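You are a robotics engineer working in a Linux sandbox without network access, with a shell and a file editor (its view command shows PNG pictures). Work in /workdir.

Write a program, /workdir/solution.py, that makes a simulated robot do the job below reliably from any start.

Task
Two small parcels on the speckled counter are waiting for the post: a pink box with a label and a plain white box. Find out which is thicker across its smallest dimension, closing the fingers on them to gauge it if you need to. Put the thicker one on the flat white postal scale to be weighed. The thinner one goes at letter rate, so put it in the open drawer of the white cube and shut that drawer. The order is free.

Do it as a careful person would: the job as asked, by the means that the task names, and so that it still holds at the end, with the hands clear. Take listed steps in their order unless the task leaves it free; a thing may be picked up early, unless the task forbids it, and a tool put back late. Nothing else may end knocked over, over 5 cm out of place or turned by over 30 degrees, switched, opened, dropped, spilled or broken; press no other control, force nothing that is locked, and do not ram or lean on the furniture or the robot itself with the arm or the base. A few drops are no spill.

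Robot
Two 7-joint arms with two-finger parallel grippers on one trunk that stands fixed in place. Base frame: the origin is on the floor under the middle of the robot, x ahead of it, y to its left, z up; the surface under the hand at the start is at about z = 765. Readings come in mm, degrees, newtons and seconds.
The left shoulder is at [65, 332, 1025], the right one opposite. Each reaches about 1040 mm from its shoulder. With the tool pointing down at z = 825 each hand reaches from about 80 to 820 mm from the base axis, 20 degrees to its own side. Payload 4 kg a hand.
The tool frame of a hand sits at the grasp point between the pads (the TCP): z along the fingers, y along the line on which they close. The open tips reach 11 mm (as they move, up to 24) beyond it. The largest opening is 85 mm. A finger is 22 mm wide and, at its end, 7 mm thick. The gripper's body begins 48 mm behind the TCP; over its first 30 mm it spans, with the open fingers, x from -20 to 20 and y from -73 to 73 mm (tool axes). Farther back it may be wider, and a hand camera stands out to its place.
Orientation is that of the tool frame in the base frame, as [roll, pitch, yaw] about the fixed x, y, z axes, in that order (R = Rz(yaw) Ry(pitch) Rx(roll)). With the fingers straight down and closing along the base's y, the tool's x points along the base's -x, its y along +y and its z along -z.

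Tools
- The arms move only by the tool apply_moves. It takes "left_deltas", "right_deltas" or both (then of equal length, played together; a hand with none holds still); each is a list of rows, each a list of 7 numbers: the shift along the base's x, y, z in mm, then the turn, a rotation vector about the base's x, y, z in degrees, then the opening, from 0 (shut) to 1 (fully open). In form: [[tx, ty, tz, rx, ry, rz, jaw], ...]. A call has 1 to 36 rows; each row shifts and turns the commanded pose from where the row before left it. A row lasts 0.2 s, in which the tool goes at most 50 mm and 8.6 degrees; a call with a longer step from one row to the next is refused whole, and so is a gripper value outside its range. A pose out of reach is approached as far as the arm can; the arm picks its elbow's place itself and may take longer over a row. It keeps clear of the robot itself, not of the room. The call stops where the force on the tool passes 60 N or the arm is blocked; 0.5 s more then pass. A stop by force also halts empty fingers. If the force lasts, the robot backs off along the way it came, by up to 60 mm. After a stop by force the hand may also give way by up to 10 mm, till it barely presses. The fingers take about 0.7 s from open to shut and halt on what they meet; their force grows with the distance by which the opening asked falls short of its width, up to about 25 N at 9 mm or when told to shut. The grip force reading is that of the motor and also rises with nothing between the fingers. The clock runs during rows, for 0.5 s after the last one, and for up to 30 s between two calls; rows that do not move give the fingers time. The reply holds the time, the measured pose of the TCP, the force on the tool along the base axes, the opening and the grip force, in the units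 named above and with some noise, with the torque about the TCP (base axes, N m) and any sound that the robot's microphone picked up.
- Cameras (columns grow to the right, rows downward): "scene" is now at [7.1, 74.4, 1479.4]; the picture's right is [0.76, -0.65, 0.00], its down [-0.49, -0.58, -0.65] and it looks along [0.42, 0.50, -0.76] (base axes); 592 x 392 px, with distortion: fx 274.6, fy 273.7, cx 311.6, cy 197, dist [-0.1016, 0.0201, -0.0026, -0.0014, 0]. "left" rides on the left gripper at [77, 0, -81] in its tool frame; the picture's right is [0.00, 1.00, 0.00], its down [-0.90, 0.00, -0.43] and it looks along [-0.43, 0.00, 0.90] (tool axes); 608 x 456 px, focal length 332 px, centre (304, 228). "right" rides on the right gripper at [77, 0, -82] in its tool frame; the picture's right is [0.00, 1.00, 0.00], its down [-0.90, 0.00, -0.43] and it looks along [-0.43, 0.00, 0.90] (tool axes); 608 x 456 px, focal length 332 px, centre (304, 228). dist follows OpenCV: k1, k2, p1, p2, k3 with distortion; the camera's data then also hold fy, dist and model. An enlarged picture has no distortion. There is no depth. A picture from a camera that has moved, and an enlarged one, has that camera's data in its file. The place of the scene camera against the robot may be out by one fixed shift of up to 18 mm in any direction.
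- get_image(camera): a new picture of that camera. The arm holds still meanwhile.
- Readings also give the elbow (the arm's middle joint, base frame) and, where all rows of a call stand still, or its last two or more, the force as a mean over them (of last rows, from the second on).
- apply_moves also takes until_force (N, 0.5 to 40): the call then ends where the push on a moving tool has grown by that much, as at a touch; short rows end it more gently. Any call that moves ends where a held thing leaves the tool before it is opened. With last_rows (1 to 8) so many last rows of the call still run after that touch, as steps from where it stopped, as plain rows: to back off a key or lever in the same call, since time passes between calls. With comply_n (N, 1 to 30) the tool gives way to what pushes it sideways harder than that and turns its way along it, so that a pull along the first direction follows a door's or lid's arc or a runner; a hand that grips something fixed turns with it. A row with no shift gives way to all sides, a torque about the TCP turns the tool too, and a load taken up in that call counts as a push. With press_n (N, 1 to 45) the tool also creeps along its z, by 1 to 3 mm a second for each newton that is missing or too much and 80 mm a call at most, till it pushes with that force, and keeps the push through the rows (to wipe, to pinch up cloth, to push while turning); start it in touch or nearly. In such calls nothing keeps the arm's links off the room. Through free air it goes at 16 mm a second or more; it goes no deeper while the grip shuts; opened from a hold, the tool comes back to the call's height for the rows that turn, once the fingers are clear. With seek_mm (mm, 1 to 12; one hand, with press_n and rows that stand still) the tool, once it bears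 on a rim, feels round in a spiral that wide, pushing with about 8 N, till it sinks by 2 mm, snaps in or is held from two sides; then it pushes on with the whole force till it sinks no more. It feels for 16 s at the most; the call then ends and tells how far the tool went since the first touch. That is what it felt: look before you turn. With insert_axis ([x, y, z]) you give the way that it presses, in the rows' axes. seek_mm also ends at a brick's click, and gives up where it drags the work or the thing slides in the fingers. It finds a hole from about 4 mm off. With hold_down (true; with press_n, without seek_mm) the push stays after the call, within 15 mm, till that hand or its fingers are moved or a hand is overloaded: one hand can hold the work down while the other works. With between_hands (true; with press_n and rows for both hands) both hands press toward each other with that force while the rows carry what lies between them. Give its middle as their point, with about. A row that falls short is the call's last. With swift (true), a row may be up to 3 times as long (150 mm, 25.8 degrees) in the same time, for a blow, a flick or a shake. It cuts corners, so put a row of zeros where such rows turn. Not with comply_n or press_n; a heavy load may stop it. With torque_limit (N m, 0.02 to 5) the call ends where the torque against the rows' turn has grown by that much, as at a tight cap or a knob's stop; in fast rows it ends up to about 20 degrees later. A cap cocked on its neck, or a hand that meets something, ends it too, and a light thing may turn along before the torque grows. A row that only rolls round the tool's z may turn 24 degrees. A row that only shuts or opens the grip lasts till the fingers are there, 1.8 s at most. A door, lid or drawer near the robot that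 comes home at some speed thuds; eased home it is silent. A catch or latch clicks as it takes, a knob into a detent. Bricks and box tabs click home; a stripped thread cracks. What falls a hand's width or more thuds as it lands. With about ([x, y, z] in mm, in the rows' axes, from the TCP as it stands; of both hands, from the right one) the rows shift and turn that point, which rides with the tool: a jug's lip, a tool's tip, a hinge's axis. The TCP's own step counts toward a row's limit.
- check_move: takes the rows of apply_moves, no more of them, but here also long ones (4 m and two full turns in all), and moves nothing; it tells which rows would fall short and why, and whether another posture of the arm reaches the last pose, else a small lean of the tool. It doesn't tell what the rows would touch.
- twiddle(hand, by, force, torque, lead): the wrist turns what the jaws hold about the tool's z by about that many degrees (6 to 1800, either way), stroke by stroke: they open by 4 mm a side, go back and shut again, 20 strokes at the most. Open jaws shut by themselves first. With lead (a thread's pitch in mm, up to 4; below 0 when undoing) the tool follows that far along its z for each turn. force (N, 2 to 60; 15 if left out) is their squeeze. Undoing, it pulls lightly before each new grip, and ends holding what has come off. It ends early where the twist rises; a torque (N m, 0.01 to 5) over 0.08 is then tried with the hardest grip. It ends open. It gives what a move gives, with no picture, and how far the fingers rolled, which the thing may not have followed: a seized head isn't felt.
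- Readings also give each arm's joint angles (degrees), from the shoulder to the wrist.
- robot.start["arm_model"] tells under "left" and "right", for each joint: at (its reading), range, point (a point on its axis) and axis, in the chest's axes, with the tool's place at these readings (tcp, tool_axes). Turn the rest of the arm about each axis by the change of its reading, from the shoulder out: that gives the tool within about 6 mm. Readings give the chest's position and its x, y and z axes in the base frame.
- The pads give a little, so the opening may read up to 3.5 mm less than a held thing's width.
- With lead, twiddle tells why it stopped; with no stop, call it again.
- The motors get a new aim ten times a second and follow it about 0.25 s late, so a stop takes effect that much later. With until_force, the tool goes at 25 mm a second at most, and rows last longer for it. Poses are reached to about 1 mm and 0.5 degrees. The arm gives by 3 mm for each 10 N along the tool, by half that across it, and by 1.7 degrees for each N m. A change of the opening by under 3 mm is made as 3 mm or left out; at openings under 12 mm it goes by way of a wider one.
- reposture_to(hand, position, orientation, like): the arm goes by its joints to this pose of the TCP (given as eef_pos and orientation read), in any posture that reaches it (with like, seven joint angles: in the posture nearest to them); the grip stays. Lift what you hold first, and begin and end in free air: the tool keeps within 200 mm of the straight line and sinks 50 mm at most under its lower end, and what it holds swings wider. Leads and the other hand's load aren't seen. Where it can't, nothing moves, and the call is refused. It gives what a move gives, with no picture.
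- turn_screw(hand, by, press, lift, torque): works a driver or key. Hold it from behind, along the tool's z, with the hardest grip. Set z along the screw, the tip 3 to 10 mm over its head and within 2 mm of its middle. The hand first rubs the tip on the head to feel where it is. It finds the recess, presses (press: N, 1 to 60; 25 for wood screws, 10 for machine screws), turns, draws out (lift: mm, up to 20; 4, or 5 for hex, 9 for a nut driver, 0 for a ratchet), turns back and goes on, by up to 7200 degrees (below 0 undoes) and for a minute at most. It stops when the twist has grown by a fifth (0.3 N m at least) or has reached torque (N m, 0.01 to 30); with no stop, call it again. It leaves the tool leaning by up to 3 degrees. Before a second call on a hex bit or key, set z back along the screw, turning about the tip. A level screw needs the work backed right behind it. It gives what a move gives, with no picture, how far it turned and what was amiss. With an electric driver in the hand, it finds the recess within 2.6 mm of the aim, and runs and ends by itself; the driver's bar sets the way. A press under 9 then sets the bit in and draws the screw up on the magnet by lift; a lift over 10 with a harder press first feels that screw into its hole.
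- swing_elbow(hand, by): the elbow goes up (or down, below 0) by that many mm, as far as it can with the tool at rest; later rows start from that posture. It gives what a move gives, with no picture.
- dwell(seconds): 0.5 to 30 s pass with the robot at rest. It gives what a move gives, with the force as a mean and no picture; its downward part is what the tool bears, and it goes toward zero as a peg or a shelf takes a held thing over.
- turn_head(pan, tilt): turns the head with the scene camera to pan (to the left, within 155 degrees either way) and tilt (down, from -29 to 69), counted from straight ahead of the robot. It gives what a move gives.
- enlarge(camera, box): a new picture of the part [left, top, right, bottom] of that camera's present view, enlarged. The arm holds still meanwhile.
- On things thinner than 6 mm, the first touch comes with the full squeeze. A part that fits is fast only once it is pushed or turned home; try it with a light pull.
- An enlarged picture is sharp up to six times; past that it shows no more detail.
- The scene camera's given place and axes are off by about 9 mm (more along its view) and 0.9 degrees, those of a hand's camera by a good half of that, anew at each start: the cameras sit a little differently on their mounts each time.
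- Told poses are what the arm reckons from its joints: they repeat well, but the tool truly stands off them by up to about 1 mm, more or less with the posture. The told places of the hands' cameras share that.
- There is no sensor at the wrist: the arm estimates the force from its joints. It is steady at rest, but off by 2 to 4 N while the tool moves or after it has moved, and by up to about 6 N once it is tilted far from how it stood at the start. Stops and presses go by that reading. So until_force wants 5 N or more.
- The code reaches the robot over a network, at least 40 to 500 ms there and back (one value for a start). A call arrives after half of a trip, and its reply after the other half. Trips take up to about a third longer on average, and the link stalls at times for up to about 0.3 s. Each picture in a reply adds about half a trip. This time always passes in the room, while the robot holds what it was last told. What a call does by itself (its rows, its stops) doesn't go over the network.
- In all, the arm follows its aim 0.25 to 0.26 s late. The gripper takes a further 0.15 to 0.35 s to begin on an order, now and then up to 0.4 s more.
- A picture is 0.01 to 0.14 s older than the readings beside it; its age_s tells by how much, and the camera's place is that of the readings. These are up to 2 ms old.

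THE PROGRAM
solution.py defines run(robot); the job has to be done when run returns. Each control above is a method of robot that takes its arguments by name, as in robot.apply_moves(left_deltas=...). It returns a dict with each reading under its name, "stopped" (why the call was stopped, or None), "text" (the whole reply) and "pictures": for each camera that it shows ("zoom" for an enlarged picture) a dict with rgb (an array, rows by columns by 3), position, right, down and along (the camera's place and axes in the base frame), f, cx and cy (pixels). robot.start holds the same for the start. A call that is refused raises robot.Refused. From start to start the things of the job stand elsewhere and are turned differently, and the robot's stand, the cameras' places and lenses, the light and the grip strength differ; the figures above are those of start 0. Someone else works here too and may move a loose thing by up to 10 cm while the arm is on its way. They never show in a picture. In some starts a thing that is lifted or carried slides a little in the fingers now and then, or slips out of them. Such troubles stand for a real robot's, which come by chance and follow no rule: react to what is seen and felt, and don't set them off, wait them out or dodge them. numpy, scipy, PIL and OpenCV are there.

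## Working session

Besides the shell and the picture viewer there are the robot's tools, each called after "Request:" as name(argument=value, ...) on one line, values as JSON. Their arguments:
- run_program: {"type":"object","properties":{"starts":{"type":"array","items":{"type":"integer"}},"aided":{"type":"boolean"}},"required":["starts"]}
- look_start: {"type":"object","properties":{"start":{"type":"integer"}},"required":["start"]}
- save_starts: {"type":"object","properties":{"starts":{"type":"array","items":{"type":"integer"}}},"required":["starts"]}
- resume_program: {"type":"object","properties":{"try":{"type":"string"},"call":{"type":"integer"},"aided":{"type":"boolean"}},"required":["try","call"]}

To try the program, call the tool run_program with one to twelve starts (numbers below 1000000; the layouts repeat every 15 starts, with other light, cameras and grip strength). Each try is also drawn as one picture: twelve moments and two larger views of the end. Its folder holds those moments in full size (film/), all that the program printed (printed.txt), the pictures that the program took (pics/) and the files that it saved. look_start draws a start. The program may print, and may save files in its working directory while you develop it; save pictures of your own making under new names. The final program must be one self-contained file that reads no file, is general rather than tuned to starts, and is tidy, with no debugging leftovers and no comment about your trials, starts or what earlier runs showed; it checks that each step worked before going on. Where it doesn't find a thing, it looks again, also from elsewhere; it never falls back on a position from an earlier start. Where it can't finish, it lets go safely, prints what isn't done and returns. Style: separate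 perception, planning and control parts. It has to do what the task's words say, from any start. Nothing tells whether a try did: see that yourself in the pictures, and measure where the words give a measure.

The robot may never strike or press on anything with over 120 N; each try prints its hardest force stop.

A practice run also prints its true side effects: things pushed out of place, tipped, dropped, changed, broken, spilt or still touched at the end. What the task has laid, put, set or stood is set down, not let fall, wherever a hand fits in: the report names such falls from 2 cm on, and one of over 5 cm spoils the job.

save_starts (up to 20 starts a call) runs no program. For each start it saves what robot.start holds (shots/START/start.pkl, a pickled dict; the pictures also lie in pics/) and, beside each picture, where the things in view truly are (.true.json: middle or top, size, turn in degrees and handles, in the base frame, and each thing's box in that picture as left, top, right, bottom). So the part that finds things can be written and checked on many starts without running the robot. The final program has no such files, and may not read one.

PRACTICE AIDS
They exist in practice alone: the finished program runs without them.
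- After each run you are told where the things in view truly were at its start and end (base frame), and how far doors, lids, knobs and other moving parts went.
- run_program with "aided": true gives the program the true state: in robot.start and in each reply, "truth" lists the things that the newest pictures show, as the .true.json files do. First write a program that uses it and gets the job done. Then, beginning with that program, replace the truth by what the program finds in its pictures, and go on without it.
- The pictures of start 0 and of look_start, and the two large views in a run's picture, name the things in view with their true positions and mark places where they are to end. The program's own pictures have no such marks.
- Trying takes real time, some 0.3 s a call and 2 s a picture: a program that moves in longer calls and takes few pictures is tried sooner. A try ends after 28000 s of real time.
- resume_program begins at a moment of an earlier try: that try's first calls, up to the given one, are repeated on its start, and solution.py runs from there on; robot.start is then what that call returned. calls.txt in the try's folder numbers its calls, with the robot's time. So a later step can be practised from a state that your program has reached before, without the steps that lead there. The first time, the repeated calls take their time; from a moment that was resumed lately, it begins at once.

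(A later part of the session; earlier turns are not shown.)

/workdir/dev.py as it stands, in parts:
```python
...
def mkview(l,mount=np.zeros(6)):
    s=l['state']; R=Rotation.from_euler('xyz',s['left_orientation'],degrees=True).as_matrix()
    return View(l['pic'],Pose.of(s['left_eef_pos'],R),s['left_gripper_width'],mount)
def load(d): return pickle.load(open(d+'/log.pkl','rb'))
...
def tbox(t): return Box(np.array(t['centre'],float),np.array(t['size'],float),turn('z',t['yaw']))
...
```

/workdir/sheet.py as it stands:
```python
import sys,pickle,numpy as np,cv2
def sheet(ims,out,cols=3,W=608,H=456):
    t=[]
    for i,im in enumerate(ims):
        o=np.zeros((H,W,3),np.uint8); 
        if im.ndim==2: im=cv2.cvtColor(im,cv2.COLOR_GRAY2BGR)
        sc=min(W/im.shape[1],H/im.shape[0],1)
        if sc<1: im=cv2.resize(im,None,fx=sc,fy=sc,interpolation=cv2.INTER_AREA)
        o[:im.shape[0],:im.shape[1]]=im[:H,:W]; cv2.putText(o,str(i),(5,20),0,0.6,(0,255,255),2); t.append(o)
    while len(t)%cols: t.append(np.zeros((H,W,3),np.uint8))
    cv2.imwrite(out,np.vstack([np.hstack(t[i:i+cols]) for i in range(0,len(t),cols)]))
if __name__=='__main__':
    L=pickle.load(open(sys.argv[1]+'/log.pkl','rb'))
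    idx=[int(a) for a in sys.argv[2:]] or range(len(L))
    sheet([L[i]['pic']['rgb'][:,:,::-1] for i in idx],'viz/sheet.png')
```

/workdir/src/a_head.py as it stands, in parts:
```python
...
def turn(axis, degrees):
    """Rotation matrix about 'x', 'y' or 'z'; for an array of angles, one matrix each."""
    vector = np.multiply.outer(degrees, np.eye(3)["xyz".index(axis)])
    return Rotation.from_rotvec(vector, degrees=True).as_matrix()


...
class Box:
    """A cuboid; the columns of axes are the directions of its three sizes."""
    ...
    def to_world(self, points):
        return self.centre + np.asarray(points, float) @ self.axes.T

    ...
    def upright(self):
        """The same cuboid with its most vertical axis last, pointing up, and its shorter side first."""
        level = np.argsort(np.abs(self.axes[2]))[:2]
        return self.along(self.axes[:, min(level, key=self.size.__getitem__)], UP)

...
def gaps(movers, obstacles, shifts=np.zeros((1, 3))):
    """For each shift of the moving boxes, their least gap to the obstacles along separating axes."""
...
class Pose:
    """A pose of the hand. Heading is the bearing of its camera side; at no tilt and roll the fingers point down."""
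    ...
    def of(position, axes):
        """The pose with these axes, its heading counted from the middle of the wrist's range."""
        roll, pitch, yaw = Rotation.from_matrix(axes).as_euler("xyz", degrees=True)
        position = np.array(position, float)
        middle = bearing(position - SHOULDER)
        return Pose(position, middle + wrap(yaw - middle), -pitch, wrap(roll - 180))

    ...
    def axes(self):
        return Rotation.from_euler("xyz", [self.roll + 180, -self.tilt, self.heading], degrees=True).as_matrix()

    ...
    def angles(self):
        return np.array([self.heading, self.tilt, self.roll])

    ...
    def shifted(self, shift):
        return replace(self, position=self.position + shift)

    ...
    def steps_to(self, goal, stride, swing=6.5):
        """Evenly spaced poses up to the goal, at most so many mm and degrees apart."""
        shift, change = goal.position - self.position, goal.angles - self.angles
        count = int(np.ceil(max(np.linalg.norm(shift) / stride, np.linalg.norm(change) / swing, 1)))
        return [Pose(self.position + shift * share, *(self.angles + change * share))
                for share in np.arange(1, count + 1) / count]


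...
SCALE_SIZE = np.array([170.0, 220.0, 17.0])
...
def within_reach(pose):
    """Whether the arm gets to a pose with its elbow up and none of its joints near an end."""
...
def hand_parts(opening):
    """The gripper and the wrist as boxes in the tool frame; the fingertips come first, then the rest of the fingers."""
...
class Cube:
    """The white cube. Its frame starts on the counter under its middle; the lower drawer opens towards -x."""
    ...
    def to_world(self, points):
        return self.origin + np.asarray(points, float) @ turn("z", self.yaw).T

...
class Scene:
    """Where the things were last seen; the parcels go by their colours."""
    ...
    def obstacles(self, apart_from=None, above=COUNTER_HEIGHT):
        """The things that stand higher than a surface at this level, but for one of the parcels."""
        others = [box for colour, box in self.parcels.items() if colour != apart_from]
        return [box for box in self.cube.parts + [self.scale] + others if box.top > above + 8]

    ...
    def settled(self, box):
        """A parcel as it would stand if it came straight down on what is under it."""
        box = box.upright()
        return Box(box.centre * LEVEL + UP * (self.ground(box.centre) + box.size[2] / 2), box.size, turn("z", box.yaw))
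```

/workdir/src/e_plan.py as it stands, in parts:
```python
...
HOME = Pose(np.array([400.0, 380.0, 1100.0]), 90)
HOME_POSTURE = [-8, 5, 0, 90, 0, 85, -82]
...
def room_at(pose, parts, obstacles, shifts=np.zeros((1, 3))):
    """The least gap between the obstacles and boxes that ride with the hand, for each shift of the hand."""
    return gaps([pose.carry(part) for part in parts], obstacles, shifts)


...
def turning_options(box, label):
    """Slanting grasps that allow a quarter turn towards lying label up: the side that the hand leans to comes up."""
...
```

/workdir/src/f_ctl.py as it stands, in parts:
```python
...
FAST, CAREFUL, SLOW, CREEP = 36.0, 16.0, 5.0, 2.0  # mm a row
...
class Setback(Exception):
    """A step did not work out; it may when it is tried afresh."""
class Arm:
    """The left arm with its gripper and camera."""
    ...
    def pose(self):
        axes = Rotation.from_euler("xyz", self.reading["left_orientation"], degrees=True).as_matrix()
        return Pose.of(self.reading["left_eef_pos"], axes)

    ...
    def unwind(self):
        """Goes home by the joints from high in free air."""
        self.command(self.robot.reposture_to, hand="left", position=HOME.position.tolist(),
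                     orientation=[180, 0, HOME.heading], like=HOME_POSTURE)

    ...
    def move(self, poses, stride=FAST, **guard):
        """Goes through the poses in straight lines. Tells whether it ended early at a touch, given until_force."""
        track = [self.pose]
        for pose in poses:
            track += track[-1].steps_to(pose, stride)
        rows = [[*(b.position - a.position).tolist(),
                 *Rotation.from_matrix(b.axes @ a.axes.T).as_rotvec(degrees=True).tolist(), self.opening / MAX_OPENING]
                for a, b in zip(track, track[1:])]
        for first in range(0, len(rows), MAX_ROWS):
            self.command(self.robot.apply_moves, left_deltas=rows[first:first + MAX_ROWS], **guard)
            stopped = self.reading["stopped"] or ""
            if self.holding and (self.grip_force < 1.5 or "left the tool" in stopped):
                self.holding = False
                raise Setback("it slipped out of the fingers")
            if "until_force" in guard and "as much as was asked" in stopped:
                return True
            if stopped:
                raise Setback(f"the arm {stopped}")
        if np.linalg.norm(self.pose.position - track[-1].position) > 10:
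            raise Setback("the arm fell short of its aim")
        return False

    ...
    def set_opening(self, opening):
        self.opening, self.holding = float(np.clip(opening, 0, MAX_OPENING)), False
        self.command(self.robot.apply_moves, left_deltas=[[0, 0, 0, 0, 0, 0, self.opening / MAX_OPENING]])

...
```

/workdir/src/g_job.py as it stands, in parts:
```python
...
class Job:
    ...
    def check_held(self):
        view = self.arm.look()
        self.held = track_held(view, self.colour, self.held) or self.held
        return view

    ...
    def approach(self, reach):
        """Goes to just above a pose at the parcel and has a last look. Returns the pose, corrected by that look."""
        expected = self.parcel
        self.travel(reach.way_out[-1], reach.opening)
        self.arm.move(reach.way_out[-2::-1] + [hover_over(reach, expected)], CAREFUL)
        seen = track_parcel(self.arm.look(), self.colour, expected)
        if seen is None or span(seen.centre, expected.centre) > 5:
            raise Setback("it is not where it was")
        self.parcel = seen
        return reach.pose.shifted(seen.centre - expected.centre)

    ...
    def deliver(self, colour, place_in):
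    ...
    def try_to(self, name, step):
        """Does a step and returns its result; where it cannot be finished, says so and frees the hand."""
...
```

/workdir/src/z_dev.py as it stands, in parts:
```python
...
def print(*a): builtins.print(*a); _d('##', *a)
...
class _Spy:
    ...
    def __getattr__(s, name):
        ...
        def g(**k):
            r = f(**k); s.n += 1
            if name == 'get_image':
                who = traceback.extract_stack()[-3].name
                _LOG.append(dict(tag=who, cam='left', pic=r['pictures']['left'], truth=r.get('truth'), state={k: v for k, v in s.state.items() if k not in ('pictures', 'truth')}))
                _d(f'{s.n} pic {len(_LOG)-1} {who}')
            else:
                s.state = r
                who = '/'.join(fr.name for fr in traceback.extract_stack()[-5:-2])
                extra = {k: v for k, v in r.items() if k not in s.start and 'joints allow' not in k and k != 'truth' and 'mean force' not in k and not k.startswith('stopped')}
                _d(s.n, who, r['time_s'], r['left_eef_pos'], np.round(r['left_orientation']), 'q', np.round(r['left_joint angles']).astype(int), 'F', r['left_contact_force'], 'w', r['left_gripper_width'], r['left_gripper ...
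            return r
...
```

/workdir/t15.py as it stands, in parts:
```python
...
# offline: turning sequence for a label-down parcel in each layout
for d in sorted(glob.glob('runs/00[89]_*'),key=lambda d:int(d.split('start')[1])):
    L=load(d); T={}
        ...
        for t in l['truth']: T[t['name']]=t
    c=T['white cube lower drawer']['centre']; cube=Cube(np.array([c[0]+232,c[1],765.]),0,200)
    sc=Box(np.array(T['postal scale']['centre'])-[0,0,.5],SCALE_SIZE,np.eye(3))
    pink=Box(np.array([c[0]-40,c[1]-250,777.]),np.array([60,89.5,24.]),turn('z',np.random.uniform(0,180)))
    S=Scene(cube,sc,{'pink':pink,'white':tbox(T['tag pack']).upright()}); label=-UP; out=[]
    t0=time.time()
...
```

```bash
cd /workdir && for s in 2 12; do echo == $s; grep -E "^##|refind|plan_drag|plan_grasp|find_cube|label_side" runs/011_start$s/out.txt | cut -c1-220 | head -20; done
```

```text
== 2
  find_cube -> Cube([644.  823.4 765. ] 0.4 201) t=7.2 s=0.63
## Thickness: pink 25 mm, white 48 mm.
  plan_grasp -> Reach(Pose([627.8 532.7 786.5] [-25.  -0.   0.]) open=85 room=12.6 out=[[628.0, 533.0, 847.0], [628.0, 533.0, 1005.0]]) t=0.1 
  plan_grasp -> Reach(Pose([627.8 532.7 786.5] [-25.  -0.   0.]) open=85 room=12.6 out=[[628.0, 533.0, 847.0], [628.0, 533.0, 1005.0]]) t=0.1 
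## Setback with the pink parcel: it is not where it was.
  refind_parcel -> Box([679.8 525.4 776.6] [59.9 88.6 24.8] yaw=65 tilt=0) t=3.0 s=0.89
  label_side -> [0. 0. 1.] t=0.0 
  plan_grasp -> Reach(Pose([679.8 525.4 785.7] [-24.7  -0.    0. ]) open=85 room=12.6 out=[[680.0, 525.0, 846.0], [680.0, 525.0, 1005.0]]) t=0.1 
## test drop pink at -102
## Setback with the pink parcel: test drop.
  refind_parcel -> Box([414.7 801.2 798.1] [59.9 88.6 24.8] yaw=146 tilt=0) t=2.9 s=0.83
  label_side -> [-0. -0. -1.] t=0.0 
  plan_grasp -> None t=0.7 
  plan_drag -> None t=0.1 
## The pink parcel fell into its place and could not be laid afresh.
## The pink parcel is in the drawer.
## The drawer is shut.
  plan_grasp -> Reach(Pose([392.9 272.6 848. ] [34.2 -0.   0. ]) open=84 room=14.0 out=[[393.0, 273.0, 908.0], [393.0, 273.0, 1005.0]]) t=0.1 
## test drop white at -101
## Setback with the white parcel: test drop.
== 12
  find_cube -> Cube([644.3 821.1 765. ] 0.1 201) t=7.1 s=0.68
## Thickness: pink 24 mm, white 48 mm.
  plan_grasp -> Reach(Pose([397.7 382.3 786.5] [-32.4  -0.    0. ]) open=85 room=12.5 out=[[398.0, 382.0, 847.0], [398.0, 382.0, 1005.0]]) t=0.1 
  plan_grasp -> Reach(Pose([397.7 382.3 786.5] [-32.4  -0.    0. ]) open=85 room=12.5 out=[[398.0, 382.0, 847.0], [398.0, 382.0, 1005.0]]) t=0.1 
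## test drop pink at -128
## Setback with the pink parcel: test drop.
  refind_parcel -> Box([404.7 803.7 797.5] [60.  88.9 23.7] yaw=12 tilt=0) t=2.9 s=0.80
  label_side -> [-0. -0. -1.] t=0.0 
  plan_grasp -> None t=0.1 
  plan_drag -> None t=0.1 
## The pink parcel fell into its place and could not be laid afresh.
## The pink parcel is in the drawer.
## The drawer is shut.
  plan_grasp -> Reach(Pose([343.7  60.4 848.5] [-53.9  -0.    0. ]) open=84 room=14.0 out=[[344.0, 60.0, 908.0], [344.0, 60.0, 1005.0]]) t=0.1 
## test drop white at -91
## Setback with the white parcel: test drop.
  refind_parcel -> Box([545.8 218.1 825.1] [48.4 88.3 99.5] yaw=87 tilt=19) t=4.4 s=0.91
  plan_grasp -> Reach(Pose([534.9 218.5 857.1] [-3.1  3.8  0.3]) open=84 room=14.0 out=[[531.0, 218.0, 917.0], [531.0, 218.0, 1005.0]]) t=0.1 
## The white parcel is on the scale.
```

```bash
cd /workdir && cat > ik.py <<'EOF'
from dev import *
import re
st=pickle.load(open('shots/0/start.pkl','rb')); M=st['arm_model']['left']
if __name__=='__main__': print(M)
EOF
python3 ik.py; python3 slips.py 009 | tail -30; head -c 1500 runs/011_start7/calls.txt
```

```text
{'at': [69.53, 17.87, 110.66, 88.86, -16.8, 97.23, -140.13], 'range': [[-175.0, 175.0], [-126.0, 126.0], [-175.0, 175.0], [2.0, 145.0], [-175.0, 175.0], [-117.0, 117.0], [-175.0, 175.0]], 'point': [[60.0, 330.0, -128.4], [65.0, 331.9, 0.0], [93.6, 273.6, 200.2], [120.3, 208.6, 398.6], [283.0, 336.6, 423.3], [363.8, 403.8, 436.8], [364.0, 403.9, 269.3]], 'axis': [[0.0, 0.0, -1.0], [0.9369, 0.3497, 0.0], [0.1073, -0.2875, 0.9518], [-0.6419, 0.711, 0.2871], [0.7612, 0.6359, 0.1272], [-0.6411, 0.7674, 0.0004], [0.0008, 0.0012, -1.0]], 'slides': [False, False, False, False, False, False, False], 'tcp': [364.1, 404.1, 127.3], 'tool_axes': [[-1.0, 0.0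, -0.0008], [0.0, 1.0, 0.0012], [0.0008, 0.0012, -1.0]]}
009_start4 pink parcel: it slipped out of the finge | move [385.2, 375.2, 844.5] prevF 8.1 F 0.0 held 1s stopped in row 4 (
       Box([386.2 376.5 777. ] [60.  89.1 24.3] yaw=53 tilt=0) t=3.0 s=0.83 err [0. 0. 0.] true tilt 0
009_start5 pink parcel: it slipped out of the finge | move [343.8, 433.4, 845.1] prevF 6.1 F 0.0 held 6s stopped in row 15 
       Box([359.5 428.7 777.6] [60.2 89.2 24. ] yaw=152 tilt=0) t=3.1 s=0.84 err [-2.  2.  1.] true tilt 0
009_start6 pink parcel: it slipped out of the finge | move [379.1, 439.5, 992.9] prevF 6.2 F 0.0 held 80s stopped in row 10 
       Box([381.2 440.9 777.4] [60.4 89.6 23.9] yaw=-1 tilt=0) t=3.0 s=0.88 err [-1. -1.  0.] true tilt 0
009_start6 white parcel: it slipped out of the fing | move [496.9, 192.2, 904.9] prevF 6.1 F 0.1 held 2s stopped in row 4 (
       Box([500.4 185.2 815.7] [48.4 88.5 98.4] yaw=80 tilt=0) t=4.1 s=0.83 err [-1. -2.  1.] true tilt 0
009_start8 pink parcel: it is not where it was. | move [425.3, 437.4, 816.9] prevF 0.1 F 0.1 held 60s  
       Box([507.7 400.7 776. ] [59.8 89.7 23.6] yaw=132 tilt=0) t=2.9 s=0.93 err [-0.  1. -1.] true tilt 0
009_start10 pink parcel: it slipped out of the finge | move [319.5, 438.2, 844.2] prevF 6.4 F 0.0 held 5s stopped in row 6 (
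       Box([312.8 419.2 776.8] [59.9 88.6 24.1] yaw=55 tilt=0) t=3.0 s=0.86 err [-0. -3. -0.] true tilt 0
009_start11 pink parcel: it slipped out of the finge | move [430.6, 586.9, 993.8] prevF 8.6 F 0.0 held 81s stopped in row 7 (
       Box([433.5 553.5 777.7] [60.5 89.  24. ] yaw=1 tilt=0) t=3.1 s=0.86 err [2. 2. 1.] true tilt 0
009_start11 pink parcel: it slipped out of the finge | move [430.0, 491.8, 848.6] prevF 9.1 F 0.1 held 122s stopped in row 4 (
       Box([432.2 522.8 777.7] [60.5 89.  24. ] yaw=-179 tilt=0) t=3.1 s=0.87 err [1. 1. 1.] true tilt 0
009_start11 pink parcel: it is not where it was. | move [431.5, 523.0, 819.5] prevF 0.1 F 0.0 held 150s  
       Box([509.7 516.2 777.2] [60.5 89.  24. ] yaw=-176 tilt=0) t=3.6 s=0.84 err [2. 1. 0.] true tilt 0
009_start11 pink parcel: it slipped out of the finge | move [429.6, 490.6, 936.2] prevF 9.7 F 0.1 held 197s stopped in row 7 (
       Box([429.8 491.5 777.4] [60.5 89.  24. ] yaw=-1 tilt=0) t=3.1 s=0.86 err [2. 2. 0.] true tilt 0
009_start11 white parcel: it slipped out of the fing | move [515.8, 99.3, 904.2] prevF 11.0 F 0.0 held 2s stopped in row 4 (
       Box([512.6 100.9 814.2] [48.2 88.4 98.8] yaw=80 tilt=0) t=7.2 s=0.77 err [ 1.  1. -1.] true tilt 0
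009_start11 white parcel: it slipped out of the fing | move [513.0, 100.8, 905.7] prevF 9.9 F 0.1 held 41s stopped in row 4 (
       Box([518.4  99.1 814.1] [48.2 88.4 98.8] yaw=83 tilt=0) t=7.0 s=0.78 err [ 1.  1. -1.] true tilt 0
009_start12 pink parcel: it is not where it was. | move [398.2, 382.7, 818.5] prevF 0.0 F 0.2 held 61s  
       Box([461.5 457.3 776.4] [59.9 88.9 24. ] yaw=57 tilt=0) t=3.0 s=0.90 err [-2. -2. -1.] true tilt 0
009_start13 pink parcel: it slipped out of the finge | move [375.0, 716.9, 990.8] prevF 7.3 F 0.1 held 11s stopped in row 13 
       Box([370.5 682.6 778.6] [59.5 90.3 24. ] yaw=-179 tilt=0) t=3.0 s=0.90 err [-2.  1.  2.] true tilt 0
009_start13 pink parcel: it slipped out of the finge | move [330.3, 598.1, 847.0] prevF 10.0 F 0.0 held 4s stopped in row 8 (
       Box([331.4 601.9 777.2] [59.5 90.3 24. ] yaw=-179 tilt=0) t=3.1 s=0.91 err [-2. -0.  0.] true tilt 0
1 3.5 s apply_moves
2 5.2 s reposture_to
3 6.8 s apply_moves
4 7.1 s get_image
5 9.7 s apply_moves
6 10.0 s get_image
7 13.8 s apply_moves
8 14.2 s get_image
9 17.0 s apply_moves
10 17.3 s get_image
11 21.1 s apply_moves
12 21.5 s get_image
13 24.1 s apply_moves
14 24.4 s get_image
15 27.0 s apply_moves
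16 27.3 s get_image
17 51.4 s apply_moves
18 51.7 s get_image
19 56.6 s apply_moves
20 60.3 s apply_moves
21 60.8 s get_image
22 62.1 s apply_moves
23 65.4 s apply_moves
24 68.7 s apply_moves
25 69.0 s get_image
26 72.6 s apply_moves
27 72.9 s get_image
28 76.5 s apply_moves
29 76.9 s get_image
30 86.4 s apply_moves
31 89.7 s apply_moves
32 90.0 s get_image
33 93.5 s apply_moves
34 95.3 s apply_moves
35 98.9 s apply_moves
36 100.4 s apply_moves
37 100.7 s get_image
38 104.3 s apply_moves
39 104.7 s get_image
40 108.3 s apply_moves
41 108.7 s get_image
42 115.7 s apply_moves
43 119.3 s apply_moves
44 119.7 s get_image
45 122.2 s apply_moves
46 123.5 s apply_moves
47 125.0 s apply_moves
48 126.6 s apply_moves
49 128.2 s apply_moves
50 129.6 s apply_moves
51 129.9 s get_image
52 134.9 s apply_moves
53 135.2 s get_image
54 139.2 s apply_moves
55 142.2 s apply_moves
56 143.9 s apply_moves
57 145.5 s apply_moves
58 146.6 s apply_moves
59 148.1 s apply_moves
60 148.4 s get_image
61 152.2 s apply_moves
62 152.6 s get_image
63 156.2 s apply_moves
64 156.5 s get_image
65 166.4 s apply_moves
66 169.7 s apply_moves
67 170.1 s get_image
68 173.2 s apply_moves
69 174.8 s apply_moves
70 176.
```

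```bash
cd /workdir && cat > ik.py <<'EOF'
from dev import *
import re
st=pickle.load(open('shots/0/start.pkl','rb')); M=st['arm_model']['left']
AT=np.array(M['at']); PT=np.array(M['point'])+[0,0,1024.8]; AX=np.array(M['axis']); AX/=np.linalg.norm(AX,axis=1,keepdims=True)
TCP=np.array(M['tcp'])+[0,0,1024.8]; TA=np.array(M['tool_axes']).T; RNG=np.array(M['range'])
def fk(q):
    R=np.eye(3); t=np.zeros(3); ps=[]; ax=[]
    for i in range(7):
        p=R@PT[i]+t; a=R@AX[i]; ps.append(p); ax.append(a)
        Q=Rotation.from_rotvec(a*np.radians(q[i]-AT[i])).as_matrix()
        R=Q@R; t=Q@(t-p)+p
    p=R@TCP+t
    J=np.array([np.r_[np.cross(a,p-o)/1000,a] for a,o in zip(ax,ps)]).T
    return p,R@TA,J,ps
def follow(q,a,b,W=np.ones(7),k=0,qref=None,stride=12):
    q=np.array(q,float)
    for P in a.steps_to(b,stride,2.2):
        for it in range(2):
            p,R,J,_=fk(q)
            e=np.r_[(P.position-p)/1000,Rotation.from_matrix(P.axes@R.T).as_rotvec()]
            Jw=J*W; Ji=W[:,None]*(Jw.T@np.linalg.inv(Jw@Jw.T+1e-5*np.eye(6)))
            dq=Ji@e
            if k: dq+=(np.eye(7)-Ji@J)@np.radians(qref-q)*k
            q+=np.degrees(dq)
    return q
def moves(d):
    out=[]
    for l in open(d+'/out.txt'):
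        m=re.match(r'(\d+) (\S+) ([\d.]+) (\[.*?\]) (\[.*?\]) q (\[.*?\])',l)
        if m:
            p=np.array(eval(m.group(4))); o=[float(x) for x in m.group(5)[1:-1].split()]
            q=np.array([float(x) for x in m.group(6)[1:-1].split()])
            out.append((int(m.group(1)),m.group(2),Pose.of(p,Rotation.from_euler('xyz',o,degrees=True).as_matrix()),q))
    return out
if __name__=='__main__':
    mv=moves('runs/011_start7')
    for (n0,_,a,qa),(n,w,b,qb) in list(zip(mv,mv[1:]))[1:44]:
        if np.abs(qa-qb).max()>8: print(n,qb.astype(int),(follow(qa,a,b)-qb).round().astype(int))
EOF
python3 ik.py
```

```text
3 [-11   4  11  92  -1  84 -68] [0 0 0 1 0 0 0]
5 [  14    0  -16   97    0   83 -119] [0 0 1 0 0 0 0]
7 [ 13  46 -26  29  19 107 -26] [ 1 -1  3  1 -2 -1  1]
9 [-25  33 -31  57  16  82  -1] [ 1  0  2  0 -1  0  1]
11 [ 13  43 -45  42  30 102  47] [ 0  1 -1  0  1  1  0]
13 [-34  25 -54  75  20  90  72] [ 2  0  2 -1 -1  0  1]
15 [-66 -12 -44 109   6  74 111] [1 0 1 0 0 0 0]
17 [-71  10 -30 101   9  68 128] [-3  0 -3  0  1  0  0]
19 [-44   3 -34 112   2  66   7] [-2  0 -2  0  0 -1 -1]
20 [-31  26 -26 131  25  28 -18] [ 1 -1  1  0 -2 -1  2]
23 [-47   3 -38 112   2  65   6] [-1  0  0  0  0  0  0]
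24 [-43   4 -28 110   2  66 -66] [-2  1 -3  0  1  0 -1]
26 [-46   8 -41 108   6  66   3] [ 2  0  3  0 -1  0  0]
28 [-56   5 -54 112   4  65  80] [2 0 2 0 0 0 1]
30 [-32   9 -32 106   5  66 -92] [-1  0 -1  0  1  0  0]
31 [ -23   27  -24  124   20   33 -106] [ 0  0 -1 -1  0  0  0]
35 [-35  11 -33 104   7  66 -90] [-1  1 -1  0  0  0  0]
36 [-39  13 -32 102   7  67 -75] [ 0  0 -1  0  1  0 -1]
38 [-45  19 -51  99  16  69 -10] [ 1  0  2 -1 -1  0  1]
40 [-56  25 -75 103  26  72  55] [ 0  0  0 -1 -1  0  0]
42 [-49  15 -51 104  12  68 -10] [-1  0 -2  0  1  0 -1]
43 [-34  33 -38 121  34  37 -30] [ 0 -1  1  0 -1 -1  0]
52 [-42  23 -15 127  13  31 -74] [ 1  0  0  1  0 -1  1]
54 [-46   5 -18 112   3  63 -63] [-2  0 -2  0  0  0  0]
55 [-59  17 -13  98   5  65 -46] [ 2  0  2 -1 -1  0  1]
59 [-53   9 -17 105   3  66 -46] [-1  0 -1  0  0  0  0]
61 [-60  15 -28  99   8  68  30] [-1  0 -1  0  0  0  0]
63 [-77  17 -43 100  12  68 111] [ 0 -1  1  0  0  0  0]
65 [-123  -67  -65  121  -33   59  -35] [0 0 0 0 0 0 0]
66 [-129  -80  -92  132  -61   41  -32] [ 1  1 -1  1  0 -2  0]
68 [-136  -80 -100  134  -75   32  -21] [ 0 -1  0 -1  1  1 -1]
```

```bash
cd /workdir && cat > simjob.py <<'EOF'
# offline: whole recovery flow with a least-norm IK arm and perfect sight
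from ik import *
import builtins, multiprocessing as mp
import dev
G=dev.__dict__
class Refused(Exception): pass
class Fake:
    Refused=Refused
    def __init__(s,q): s.q=np.array(q,float); s.w=85.; s.worst=np.full(7,999.); s.elb=0; s.calls=0; s.trace=[]; s.start=s.read()
    def read(s,stopped=None):
        p,R,_,ps=fk(s.q)
        return {'left_eef_pos':p,'left_orientation':Rotation.from_matrix(R).as_euler('xyz',degrees=True),'left_gripper_width':s.w,'left_gripper_force':8.,'left_contact_force':[0,0,0],'stopped':stopped,'left_joint angles':s.q.copy(),'left_elbow':ps[3]}
    def apply_moves(s,left_deltas,**k):
        s.calls+=1
        P,R0,_,_=fk(s.q); stopped=None
        for row in left_deltas:
            for sub in range(2):
                P=P+np.array(row[:3])/2; R0=Rotation.from_rotvec(np.array(row[3:6])/2,degrees=True).as_matrix()@R0
                W=np.ones(7)
                for it in range(5):
                    p,R,J,ps=fk(s.q); e=np.r_[(P-p)/1000,Rotation.from_matrix(R0@R.T).as_rotvec()]
                    if np.abs(e).max()<3e-4: break
                    Jw=J*W; n=s.q+np.degrees(W*(Jw.T@np.linalg.solve(Jw@Jw.T+1e-5*np.eye(6),e)))
                    W=np.where((n<RNG[:,0])|(n>RNG[:,1]),0,W); s.q=np.clip(n,RNG[:,0],RNG[:,1])
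                s.worst=np.minimum(s.worst,np.minimum(s.q-RNG[:,0],RNG[:,1]-s.q))
                s.elb=max(s.elb,1025+421-ps[3][2])
            s.w=row[6]*85
            if np.abs(e).max()>5e-3: stopped='fell short'; break
        p,R,_,_=fk(s.q); s.trace.append((sys._getframe(3).f_code.co_name,p.round(),Pose.of(p,R).angles.round(),s.q.round()))
        return s.read(stopped)
    def reposture_to(s,hand,position,orientation,like):
        q=np.array(like,float); p,R,_,_=fk(q)
        s.q=follow(q,Pose.of(p,R),Pose.of(position,Rotation.from_euler('xyz',orientation,degrees=True).as_matrix())); return s.read()
G['track_parcel']=lambda v,c,b:b
G['track_held']=lambda v,c,h:h
G['refind_parcel']=lambda v,c,S,m,r:S.parcels[c]
Arm.look=lambda s:None
Job.check_scale=lambda s,v,p:None
def _grip(s,e):
    s.set_opening(e); s.holding=True; J=s.job; J.lab_hand=s.pose.axes.T@J.true_label; J.n_grasp+=1
Arm.grip=_grip
def _touch(s,shift):
    s.move([s.pose.shifted(shift*(1-10/max(np.linalg.norm(shift),10)))],CREEP); return True
Arm.touch=_touch
_let=Job.let_go
def _let_go(s,o):
    if s.held is not None and s.colour=='pink': s.true_label=s.arm.pose.axes@s.lab_hand
    _let(s,o)
Job.let_go=_let_go
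_drag=Job.drag_free
def _dr(s,*a): s.n_drag+=1; return _drag(s,*a)
Job.drag_free=_dr
LAY=[]
def layouts():
    f='viz/layouts.pkl'
    if not os.path.exists(f):
        out={}
        for d in glob.glob('runs/00[89]_*'):
            T={}
            for l in load(d)[:7]:
                for t in l['truth']: T[t['name']]=t
            out[int(d.split('start')[1])]=T
        pickle.dump(out,open(f,'wb'))
    return pickle.load(open(f,'rb'))
LAY=layouts()
def scene_of(k):
    T=LAY[k]; c=T['white cube lower drawer']['centre']; cube=Cube(np.array([c[0]+232,c[1],765.]),0,200)
    sc=Box(np.array(T['postal scale']['centre'])-[0,0,.5],SCALE_SIZE,turn('z',T['postal scale']['yaw']))
    return Scene(cube,sc,{'pink':tbox(T['desk box']).upright(),'white':tbox(T['tag pack']).upright()})
def trial(seed,kind,verbose=False):
    rng=np.random.default_rng(seed); S=scene_of(seed%15); cube=S.cube
    while True:
        face=rng.choice(3,p=[.7,.25,.05]); size=np.array([[60,89.5,24],[24,89.5,60],[24,60,89.5]][face]); ax=turn('z',rng.uniform(0,360))
        xy={'in':(rng.uniform(-335,-205),rng.uniform(-125,30)),'out':(rng.uniform(-340,-200),rng.uniform(-290,-160))}[kind]
        b=S.settled(Box(cube.to_world([*xy,0]),size,ax))
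        if gaps([b],S.obstacles('pink',b.bottom))[0]>0.5: break
    S.parcels['pink']=b
    r=Fake(HOME_POSTURE); J=Job(r); J.arm.job=J; J.scene=S; J.n_grasp=J.n_drag=0
    J.true_label=b.axes[:,size.argmin()]*rng.choice([1,-1]); msgs=[]
    G['print']=lambda *a:msgs.append(a[0]); G['label_side']=lambda v,bx:J.true_label
    J.arm.unwind(); r.q=follow(r.q,J.arm.pose,HOME); J.arm.reading=r.read()
    first=[True]; tl=J.turn_label_up
    def once():
        if first: first.pop(); raise Setback('x')
        tl()
    J.turn_label_up=once
    desc=f'{seed} xy={np.round(xy)} face={face} yaw={b.yaw:.0f} up={J.true_label[2]:.0f}'
    t=time.time()
    J.try_to('post',lambda:J.deliver('pink',in_the_drawer))
    ok=J.true_label[2]>.9 and msgs[-1].startswith('The pink parcel is in') and not any('fell into' in m for m in msgs)
    if verbose:
        for x in r.trace: builtins.print(*x)
    return ok,desc,J.n_grasp,J.n_drag,r.worst.round(),round(r.elb),[m[-45:] for m in msgs[1:-1] or msgs[1:] if 'is in the' not in m],round(time.time()-t)
def _t(a): return trial(*a)
if __name__=='__main__':
    kind=sys.argv[1]; n=int(sys.argv[2])
    if len(sys.argv)>3: builtins.print(trial(n,kind,True)); sys.exit()
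    with mp.Pool() as p: R=p.map(_t,[(i,kind) for i in range(n)],1)
    for r in R:
        if not r[0] or r[6] or r[4].min()<3: builtins.print(*r[:6],sorted(set(r[6])),len(r[6]))
    builtins.print('ok',sum(r[0] for r in R),'of',n,'drags',np.bincount([r[3] for r in R]),'grasps',np.bincount([r[2] for r in R]),'worst',np.min([r[4] for r in R],0),'elbow drop',np.percentile([r[5] for r in R],[50,90,100]),'t',max(r[7] for r in R))
EOF
nproc; export OMP_NUM_THREADS=1 OPENBLAS_NUM_THREADS=1; time python3 simjob.py out 40 | cut -c1-260
```

```text
2multiprocessing.pool.RemoteTraceback: 
"""
Traceback (most recent call last):
  File "/workdir/simjob.py", line 94, in _t
    def _t(a): return trial(*a)
                      ~~~~~^^^^
  File "/workdir/simjob.py", line 71, in trial
    rng=np.random.default_rng(seed); S=scene_of(seed%15); cube=S.cube
                                       ~~~~~~~~^^^^^^^^^
  File "/workdir/simjob.py", line 69, in scene_of
    return Scene(cube,sc,{'pink':tbox(T['desk box']).upright(),'white':tbox(T['tag pack']).upright()})
                                      ~^^^^^^^^^^^^
KeyError: 'desk box'
"""

The above exception was the direct cause of the following exception:

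Traceback (most recent call last):
  File "/workdir/simjob.py", line 98, in <module>
    with mp.Pool() as p: R=p.map(_t,[(i,kind) for i in range(n)],1)
                           ~~~~~^^^^^^^^^^^^^^^^^^^^^^^^^^^^^^^^^^^
KeyError: 'desk box'

real	0m2.373s
user	0m1.488s
sys	0m0.938s
```

```bash
cd /workdir && python3 -c "
import pickle
L=pickle.load(open('viz/layouts.pkl','rb'))
for k in sorted(L): print(k,[(n,[round(x) for x in t['centre'][:2]],round(t.get('yaw',0))) for n,t in L[k].items() if n in('clip box','tag pack','postal scale','white cube')])
print(L[0].keys())"
```

```text
0 [('tag pack', [632, 198], 122), ('clip box', [458, 324], 116), ('postal scale', [710, 411], 0), ('white cube', [695, 822], -90)]
1 [('tag pack', [595, 74], 93), ('clip box', [433, 465], -63), ('postal scale', [660, 333], 0), ('white cube', [645, 822], -90)]
2 [('tag pack', [393, 274], -56), ('clip box', [628, 533], -115), ('postal scale', [660, 344], 0), ('white cube', [645, 822], -90)]
3 [('tag pack', [439, 209], -95), ('clip box', [405, 578], -155), ('postal scale', [594, 430], 0)]
4 [('tag pack', [423, 147], -113), ('clip box', [384, 372], -128), ('postal scale', [610, 330], 0), ('white cube', [645, 772], -90)]
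5 [('tag pack', [321, 238], 117), ('clip box', [436, 386], -107), ('postal scale', [610, 401], 0), ('white cube', [595, 772], -90)]
6 [('tag pack', [498, 194], -103), ('clip box', [435, 329], -77), ('postal scale', [660, 283], 0), ('white cube', [645, 772], -90)]
7 [('tag pack', [378, 268], -95), ('clip box', [351, 383], 92), ('postal scale', [610, 326], 0), ('white cube', [595, 822], -90)]
8 [('tag pack', [314, 97], 58), ('clip box', [426, 436], -50), ('postal scale', [610, 234], 0)]
9 [('tag pack', [412, 241], 100), ('clip box', [414, 500], -122), ('postal scale', [660, 366], 0)]
10 [('tag pack', [412, 332], -167), ('clip box', [310, 400], 70), ('postal scale', [610, 527], 0), ('white cube', [595, 822], -90)]
11 [('tag pack', [514, 99], -101), ('clip box', [464, 512], -137), ('postal scale', [662, 380], 0), ('white cube', [695, 822], -90)]
12 [('tag pack', [345, 62], -144), ('clip box', [399, 384], -123), ('postal scale', [660, 198], 0), ('white cube', [645, 822], -90)]
13 [('tag pack', [507, 109], -40), ('clip box', [443, 455], 137), ('postal scale', [660, 309], 0)]
14 [('tag pack', [441, 47], 50), ('clip box', [394, 314], -61), ('postal scale', [660, 191], 0), ('white cube', [645, 822], -90)]
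dict_keys(['tag pack', 'postal scale pan', 'clip box', 'white cube lower drawer', 'postal scale tare button', 'postal scale', 'white cube upper drawer', 'white cube', 'white backdrop board', 'scrunchie'])
```

```bash
cd /workdir && sed -i "s/T\['desk box'\]/T['clip box']/" simjob.py && export OMP_NUM_THREADS=1 OPENBLAS_NUM_THREADS=1; time python3 simjob.py out 40 | cut -c1-260;  time python3 simjob.py in 40 | cut -c1-260
```

```text
False 4 xy=[-255. -241.] face=1 yaw=-176 up=-0 7 0 [131.  83. 144.  19. 154.  33.  62.] 118 ['The pink parcel could not be turned label up.'] 1
False 5 xy=[-332. -240.] face=1 yaw=-69 up=-0 7 0 [130.  86. 136.  10. 151.  33.  56.] 100 ['The pink parcel could not be turned label up.'] 1
True 6 xy=[-202. -208.] face=0 yaw=124 up=1 1 0 [105.  81.  83.   1. 137.  33.  79.] 125 [] 0
True 8 xy=[-218. -239.] face=0 yaw=-5 up=-1 3 0 [62. 23. 58. 11. 70.  0.  4.] 508 [] 0
False 9 xy=[-240. -171.] face=1 yaw=103 up=-0 7 1 [116.  74. 134.  29. 141.  30.  61.] 162 ['The pink parcel could not be turned label up.'] 1
True 10 xy=[-268. -272.] face=2 yaw=75 up=0 3 0 [100.  64. 121.  14. 137.   0.  61.] 225 [] 0
False 12 xy=[-291. -260.] face=0 yaw=-19 up=-1 2 0 [  0.  50.  36.  12. 109.   0.  64.] 327 ['ack with the pink parcel: the arm fell short.'] 11
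True 13 xy=[-268. -275.] face=0 yaw=158 up=-1 4 0 [112.  23.  52.  11. 111.   0.   4.] 524 [] 0
False 14 xy=[-250. -219.] face=1 yaw=130 up=0 7 0 [122.  78. 119.  12. 144.  33.  60.] 139 ['The pink parcel could not be turned label up.'] 1
True 15 xy=[-260. -271.] face=0 yaw=-66 up=-1 4 0 [ 84.  24.  60.  19. 100.   0.   4.] 505 [] 0
False 17 xy=[-310. -240.] face=1 yaw=58 up=-0 7 0 [127.  78. 144.  23. 152.  33.  59.] 143 ['The pink parcel could not be turned label up.'] 1
False 19 xy=[-210. -233.] face=1 yaw=-166 up=-0 7 0 [131.  83. 134.  19. 137.  33.  78.] 113 ['The pink parcel could not be turned label up.'] 1
True 21 xy=[-312. -203.] face=0 yaw=40 up=-1 3 0 [ 68.  18.  54.  13. 105.   1.   5.] 543 [] 0
False 22 xy=[-255. -283.] face=1 yaw=-59 up=0 7 0 [135.  79. 129.  16. 143.  33.  64.] 140 ['The pink parcel could not be turned label up.'] 1
False 28 xy=[-333. -247.] face=1 yaw=-41 up=0 7 0 [111.  74. 146.  12. 156.  31.  52.] 161 ['The pink parcel could not be turned label up.'] 1
False 31 xy=[-245. -285.] face=1 yaw=24 up=0 7 0 [131.  78. 144.  21. 152.  33.  73.] 142 ['The pink parcel could not be turned label up.'] 1
False 34 xy=[-212. -202.] face=1 yaw=-36 up=0 7 0 [116.  84. 103.  10.  55.  29.  19.] 109 ['The pink parcel could not be turned label up.'] 1
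False 36 xy=[-244. -224.] face=0 yaw=143 up=-1 14 0 [ 0. 28. 11.  7. 98.  0.  0.] 487 ['ack with the pink parcel: the arm fell short.'] 11
False 37 xy=[-295. -231.] face=1 yaw=-122 up=-0 7 0 [130.  80. 139.  17. 150.  33.  52.] 130 ['The pink parcel could not be turned label up.'] 1
True 38 xy=[-209. -285.] face=0 yaw=90 up=-1 3 0 [89. 23. 52.  3. 68.  0.  0.] 524 [] 0
ok 27 of 40 drags [35  5] grasps [ 0 12  1  8  7  0  0 11  0  0  0  0  0  0  1] worst [ 0. 18. 11.  1. 55.  0.  0.] elbow drop [160.  505.3 543. ] t 65
False 3 xy=[-231.  -35.] face=0 yaw=85 up=-1 3 0 [  0.  46.  44.  12. 102.   0.   0.] 353 ['ack with the pink parcel: the arm fell short.'] 11
False 4 xy=[-222.  -41.] face=1 yaw=63 up=-0 7 0 [125.  82. 134.  19. 140.  33.  91.] 119 ['The pink parcel could not be turned label up.'] 1
False 5 xy=[-268.  -81.] face=1 yaw=-69 up=-0 0 4 [124.  88. 134.  36. 133.  33.  73.] 93 [' into its place and could not be laid afresh.', 'l: there is no room for the fingers round it.'] 4
False 7 xy=[-231.  -52.] face=0 yaw=-64 up=-1 0 1 [119.  90. 156.  43. 163.  33.  93.] 82 [' into its place and could not be laid afresh.'] 1
True 8 xy=[-294.   -3.] face=0 yaw=-5 up=-1 4 1 [112.  23.  52.  11. 111.   0.   0.] 524 [] 0
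False 9 xy=[-257.   -4.] face=1 yaw=103 up=-0 0 1 [117.  79. 159.  41. 165.  26.  94.] 137 [' into its place and could not be laid afresh.'] 1
False 10 xy=[-227. -102.] face=2 yaw=75 up=0 0 1 [119.  90. 156.  43. 163.  33.  93.] 82 [' into its place and could not be laid afresh.'] 1
False 11 xy=[-212.  -29.] face=0 yaw=47 up=1 0 1 [123.  82. 161.  47. 167.  29.  94.] 119 [' into its place and could not be laid afresh.'] 1
False 12 xy=[-218.    8.] face=0 yaw=41 up=1 0 1 [121.  87. 159.  48. 166.  33.  94.] 97 [' into its place and could not be laid afresh.'] 1
False 13 xy=[-230.  -84.] face=1 yaw=-52 up=-0 0 1 [117.  79. 159.  41. 165.  26.  94.] 137 [' into its place and could not be laid afresh.'] 1
False 14 xy=[-244.    8.] face=1 yaw=130 up=0 7 0 [103.  80. 149.  12. 129.  33.  32.] 131 ['The pink parcel could not be turned label up.'] 1
False 15 xy=[-276.   26.] face=1 yaw=124 up=0 7 0 [113.  76. 135.  18. 146.  29.  63.] 153 ['The pink parcel could not be turned label up.'] 1
False 16 xy=[-210.   28.] face=0 yaw=-111 up=-1 0 1 [121.  87. 159.  48. 166.  33.  94.] 97 [' into its place and could not be laid afresh.'] 1
False 17 xy=[-262.  -68.] face=1 yaw=58 up=-0 7 0 [109.  79. 133.  24. 148.  33.  78.] 134 ['The pink parcel could not be turned label up.'] 1
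False 18 xy=[-286.  -40.] face=1 yaw=47 up=0 7 0 [106.  75. 119.  18. 140.  26.  68.] 160 ['The pink parcel could not be turned label up.'] 1
False 19 xy=[-294.   17.] face=1 yaw=-166 up=-0 7 0 [125.  83. 136.  19. 150.  33.  65.] 113 ['The pink parcel could not be turned label up.'] 1
False 20 xy=[-319.  -44.] face=0 yaw=166 up=1 0 1 [125.  96. 154.  38. 163.  33.  85.] 57 [' into its place and could not be laid afresh.'] 1
False 21 xy=[-210.  -20.] face=0 yaw=40 up=-1 0 1 [125.  93. 160.  45. 167.  33.  94.] 69 [' into its place and could not be laid afresh.'] 1
False 22 xy=[-225.  -44.] face=0 yaw=149 up=-1 0 1 [119.  90. 156.  43. 163.  33.  93.] 82 [' into its place and could not be laid afresh.'] 1
False 28 xy=[-266.   -3.] face=1 yaw=-18 up=-0 7 0 [117.  70. 127.  18. 141.  26.  61.] 187 ['The pink parcel could not be turned label up.'] 1
False 31 xy=[-248.  -52.] face=1 yaw=24 up=0 7 0 [119.  75. 143.  16. 142.  25.  82.] 158 ['The pink parcel could not be turned label up.'] 1
False 33 xy=[-309.  -45.] face=1 yaw=-164 up=0 7 1 [117.  72. 137.  18. 147.  26.  67.] 177 ['The pink parcel could not be turned label up.'] 1
False 34 xy=[-303.  -24.] face=0 yaw=-46 up=1 0 1 [125.  93. 160.  45. 167.  33.  94.] 69 [' into its place and could not be laid afresh.'] 1
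False 35 xy=[-213.   22.] face=0 yaw=165 up=1 0 1 [125.  96. 154.  38. 163.  33.  85.] 57 [' into its place and could not be laid afresh.'] 1
False 36 xy=[-219.  -62.] face=0 yaw=143 up=-1 0 1 [125.  93. 160.  45. 167.  33.  94.] 69 [' into its place and could not be laid afresh.'] 1
False 38 xy=[-241.  -27.] face=0 yaw=90 up=-1 3 0 [  0.  20.  50.  13. 104.   0.   0.] 541 ['ack with the pink parcel: the arm fell short.'] 11
ok 15 of 40 drags [16 23  0  0  1] grasps [14  7  0  3  7  0  0  9] worst [  0.  20.  44.   8. 102.   0.   0.] elbow drop [137.  338.2 541. ] t 20
real	4m13.597s
user	5m38.488s
sys	2m3.469s

real	2m51.563s
user	4m9.134s
sys	1m14.716s
```

```bash
cd /workdir && export OMP_NUM_THREADS=1 OPENBLAS_NUM_THREADS=1; python3 simjob.py out 4 v | grep -E "feel_along|touch|^\(" | head -20; python3 - <<'EOF'
from simjob import *
S=scene_of(4); b=Box(np.array([420,400,795.]),np.array([24,89.5,60]),turn('z',0)); S.parcels['pink']=b
for c,p,o in turning_options(b,b.axes[:,0]):
    print(round(c,1),p.position,p.angles,o,within_reach(p),room_at(p,hand_parts(o),[b]), p.twist)
EOF
```

```text
feel_along [390. 531. 809.] [-86.   0.   0.] [-40.  32. -11. 116.  11.  33. 107.]
_touch [420. 370. 809.] [-65.   0.  -0.] [-12.  30.  -7. 121.   7.  30.  65.]
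feel_along [420. 370. 809.] [-65.   0.  -0.] [-13.  30.  -9. 121.   9.  30.  63.]
_touch [420. 370. 809.] [-65.   0.  -0.] [-13.  30.  -9. 121.   9.  30.  63.]
feel_along [420. 370. 809.] [-65.   0.  -0.] [-15.  30. -11. 121.  11.  30.  61.]
_touch [420. 370. 809.] [-65.   0.  -0.] [-15.  30. -11. 121.  11.  30.  61.]
feel_along [420. 370. 809.] [-65.   0.  -0.] [-16.  30. -13. 121.  13.  30.  59.]
_touch [420. 370. 809.] [-65.   0.  -0.] [-16.  30. -13. 121.  13.  30.  59.]
feel_along [420. 370. 809.] [-65.   0.  -0.] [-18.  31. -15. 120.  15.  31.  57.]
_touch [420. 370. 809.] [-65.   0.  -0.] [-18.  31. -15. 120.  15.  31.  57.]
feel_along [420. 370. 809.] [-65.   0.  -0.] [-19.  31. -17. 120.  17.  31.  54.]
_touch [420. 370. 809.] [-65.   0.  -0.] [-19.  31. -17. 120.  17.  31.  54.]
feel_along [420. 370. 809.] [-65.   0.  -0.] [-21.  31. -20. 120.  19.  31.  52.]
_touch [379. 747. 830.] [90.  0.  0.] [-38.  43.  25.  88. -21.  53. -20.]
(np.False_, '4 xy=[-255. -241.] face=1 yaw=-176 up=-0', 7, 0, array([131.,  83., 144.,  19., 154.,  33.,  62.]), 118, ['The pink parcel could not be turned label up.'], 14)
4.4 [420. 400. 795.] [-90.  45.   0.] 60.0 True [-6.9] 100.84361792351304
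4.7 [420. 400. 795.] [-90.  45.   0.] 37.0 True [-6.9] 100.84361792351304
4.6 [420. 400. 795.] [-90.  45.   0.] 46.0 True [-6.9] 100.84361792351304
6.5 [420. 400. 795.] [-90.  38.   0.] 60.0 True [-5.2] 100.84361792351304
6.8 [420. 400. 795.] [-90.  38.   0.] 37.0 True [-5.2] 100.84361792351304
6.7 [420. 400. 795.] [-90.  38.   0.] 46.0 True [-5.2] 100.84361792351304
6.5 [420. 400. 795.] [-90.  52.   0.] 60.0 True [-7.7] 100.84361792351304
6.8 [420. 400. 795.] [-90.  52.   0.] 37.0 True [-7.7] 100.84361792351304
6.7 [420. 400. 795.] [-90.  52.   0.] 46.0 True [-7.7] 100.84361792351304
3.4 [420. 400. 795.] [90. 45.  0.] 60.0 True [-6.9] 79.15638207648698
3.6 [420. 400. 795.] [90. 45.  0.] 37.0 True [-6.9] 79.15638207648698
3.5 [420. 400. 795.] [90. 45.  0.] 46.0 True [-6.9] 79.15638207648698
5.5 [420. 400. 795.] [90. 38.  0.] 60.0 True [-5.2] 79.15638207648698
5.7 [420. 400. 795.] [90. 38.  0.] 37.0 True [-5.2] 79.15638207648698
5.6 [420. 400. 795.] [90. 38.  0.] 46.0 True [-5.2] 79.15638207648698
5.5 [420. 400. 795.] [90. 52.  0.] 60.0 True [-7.7] 79.15638207648698
5.7 [420. 400. 795.] [90. 52.  0.] 37.0 True [-7.7] 79.15638207648698
5.6 [420. 400. 795.] [90. 52.  0.] 46.0 True [-7.7] 79.15638207648698
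```

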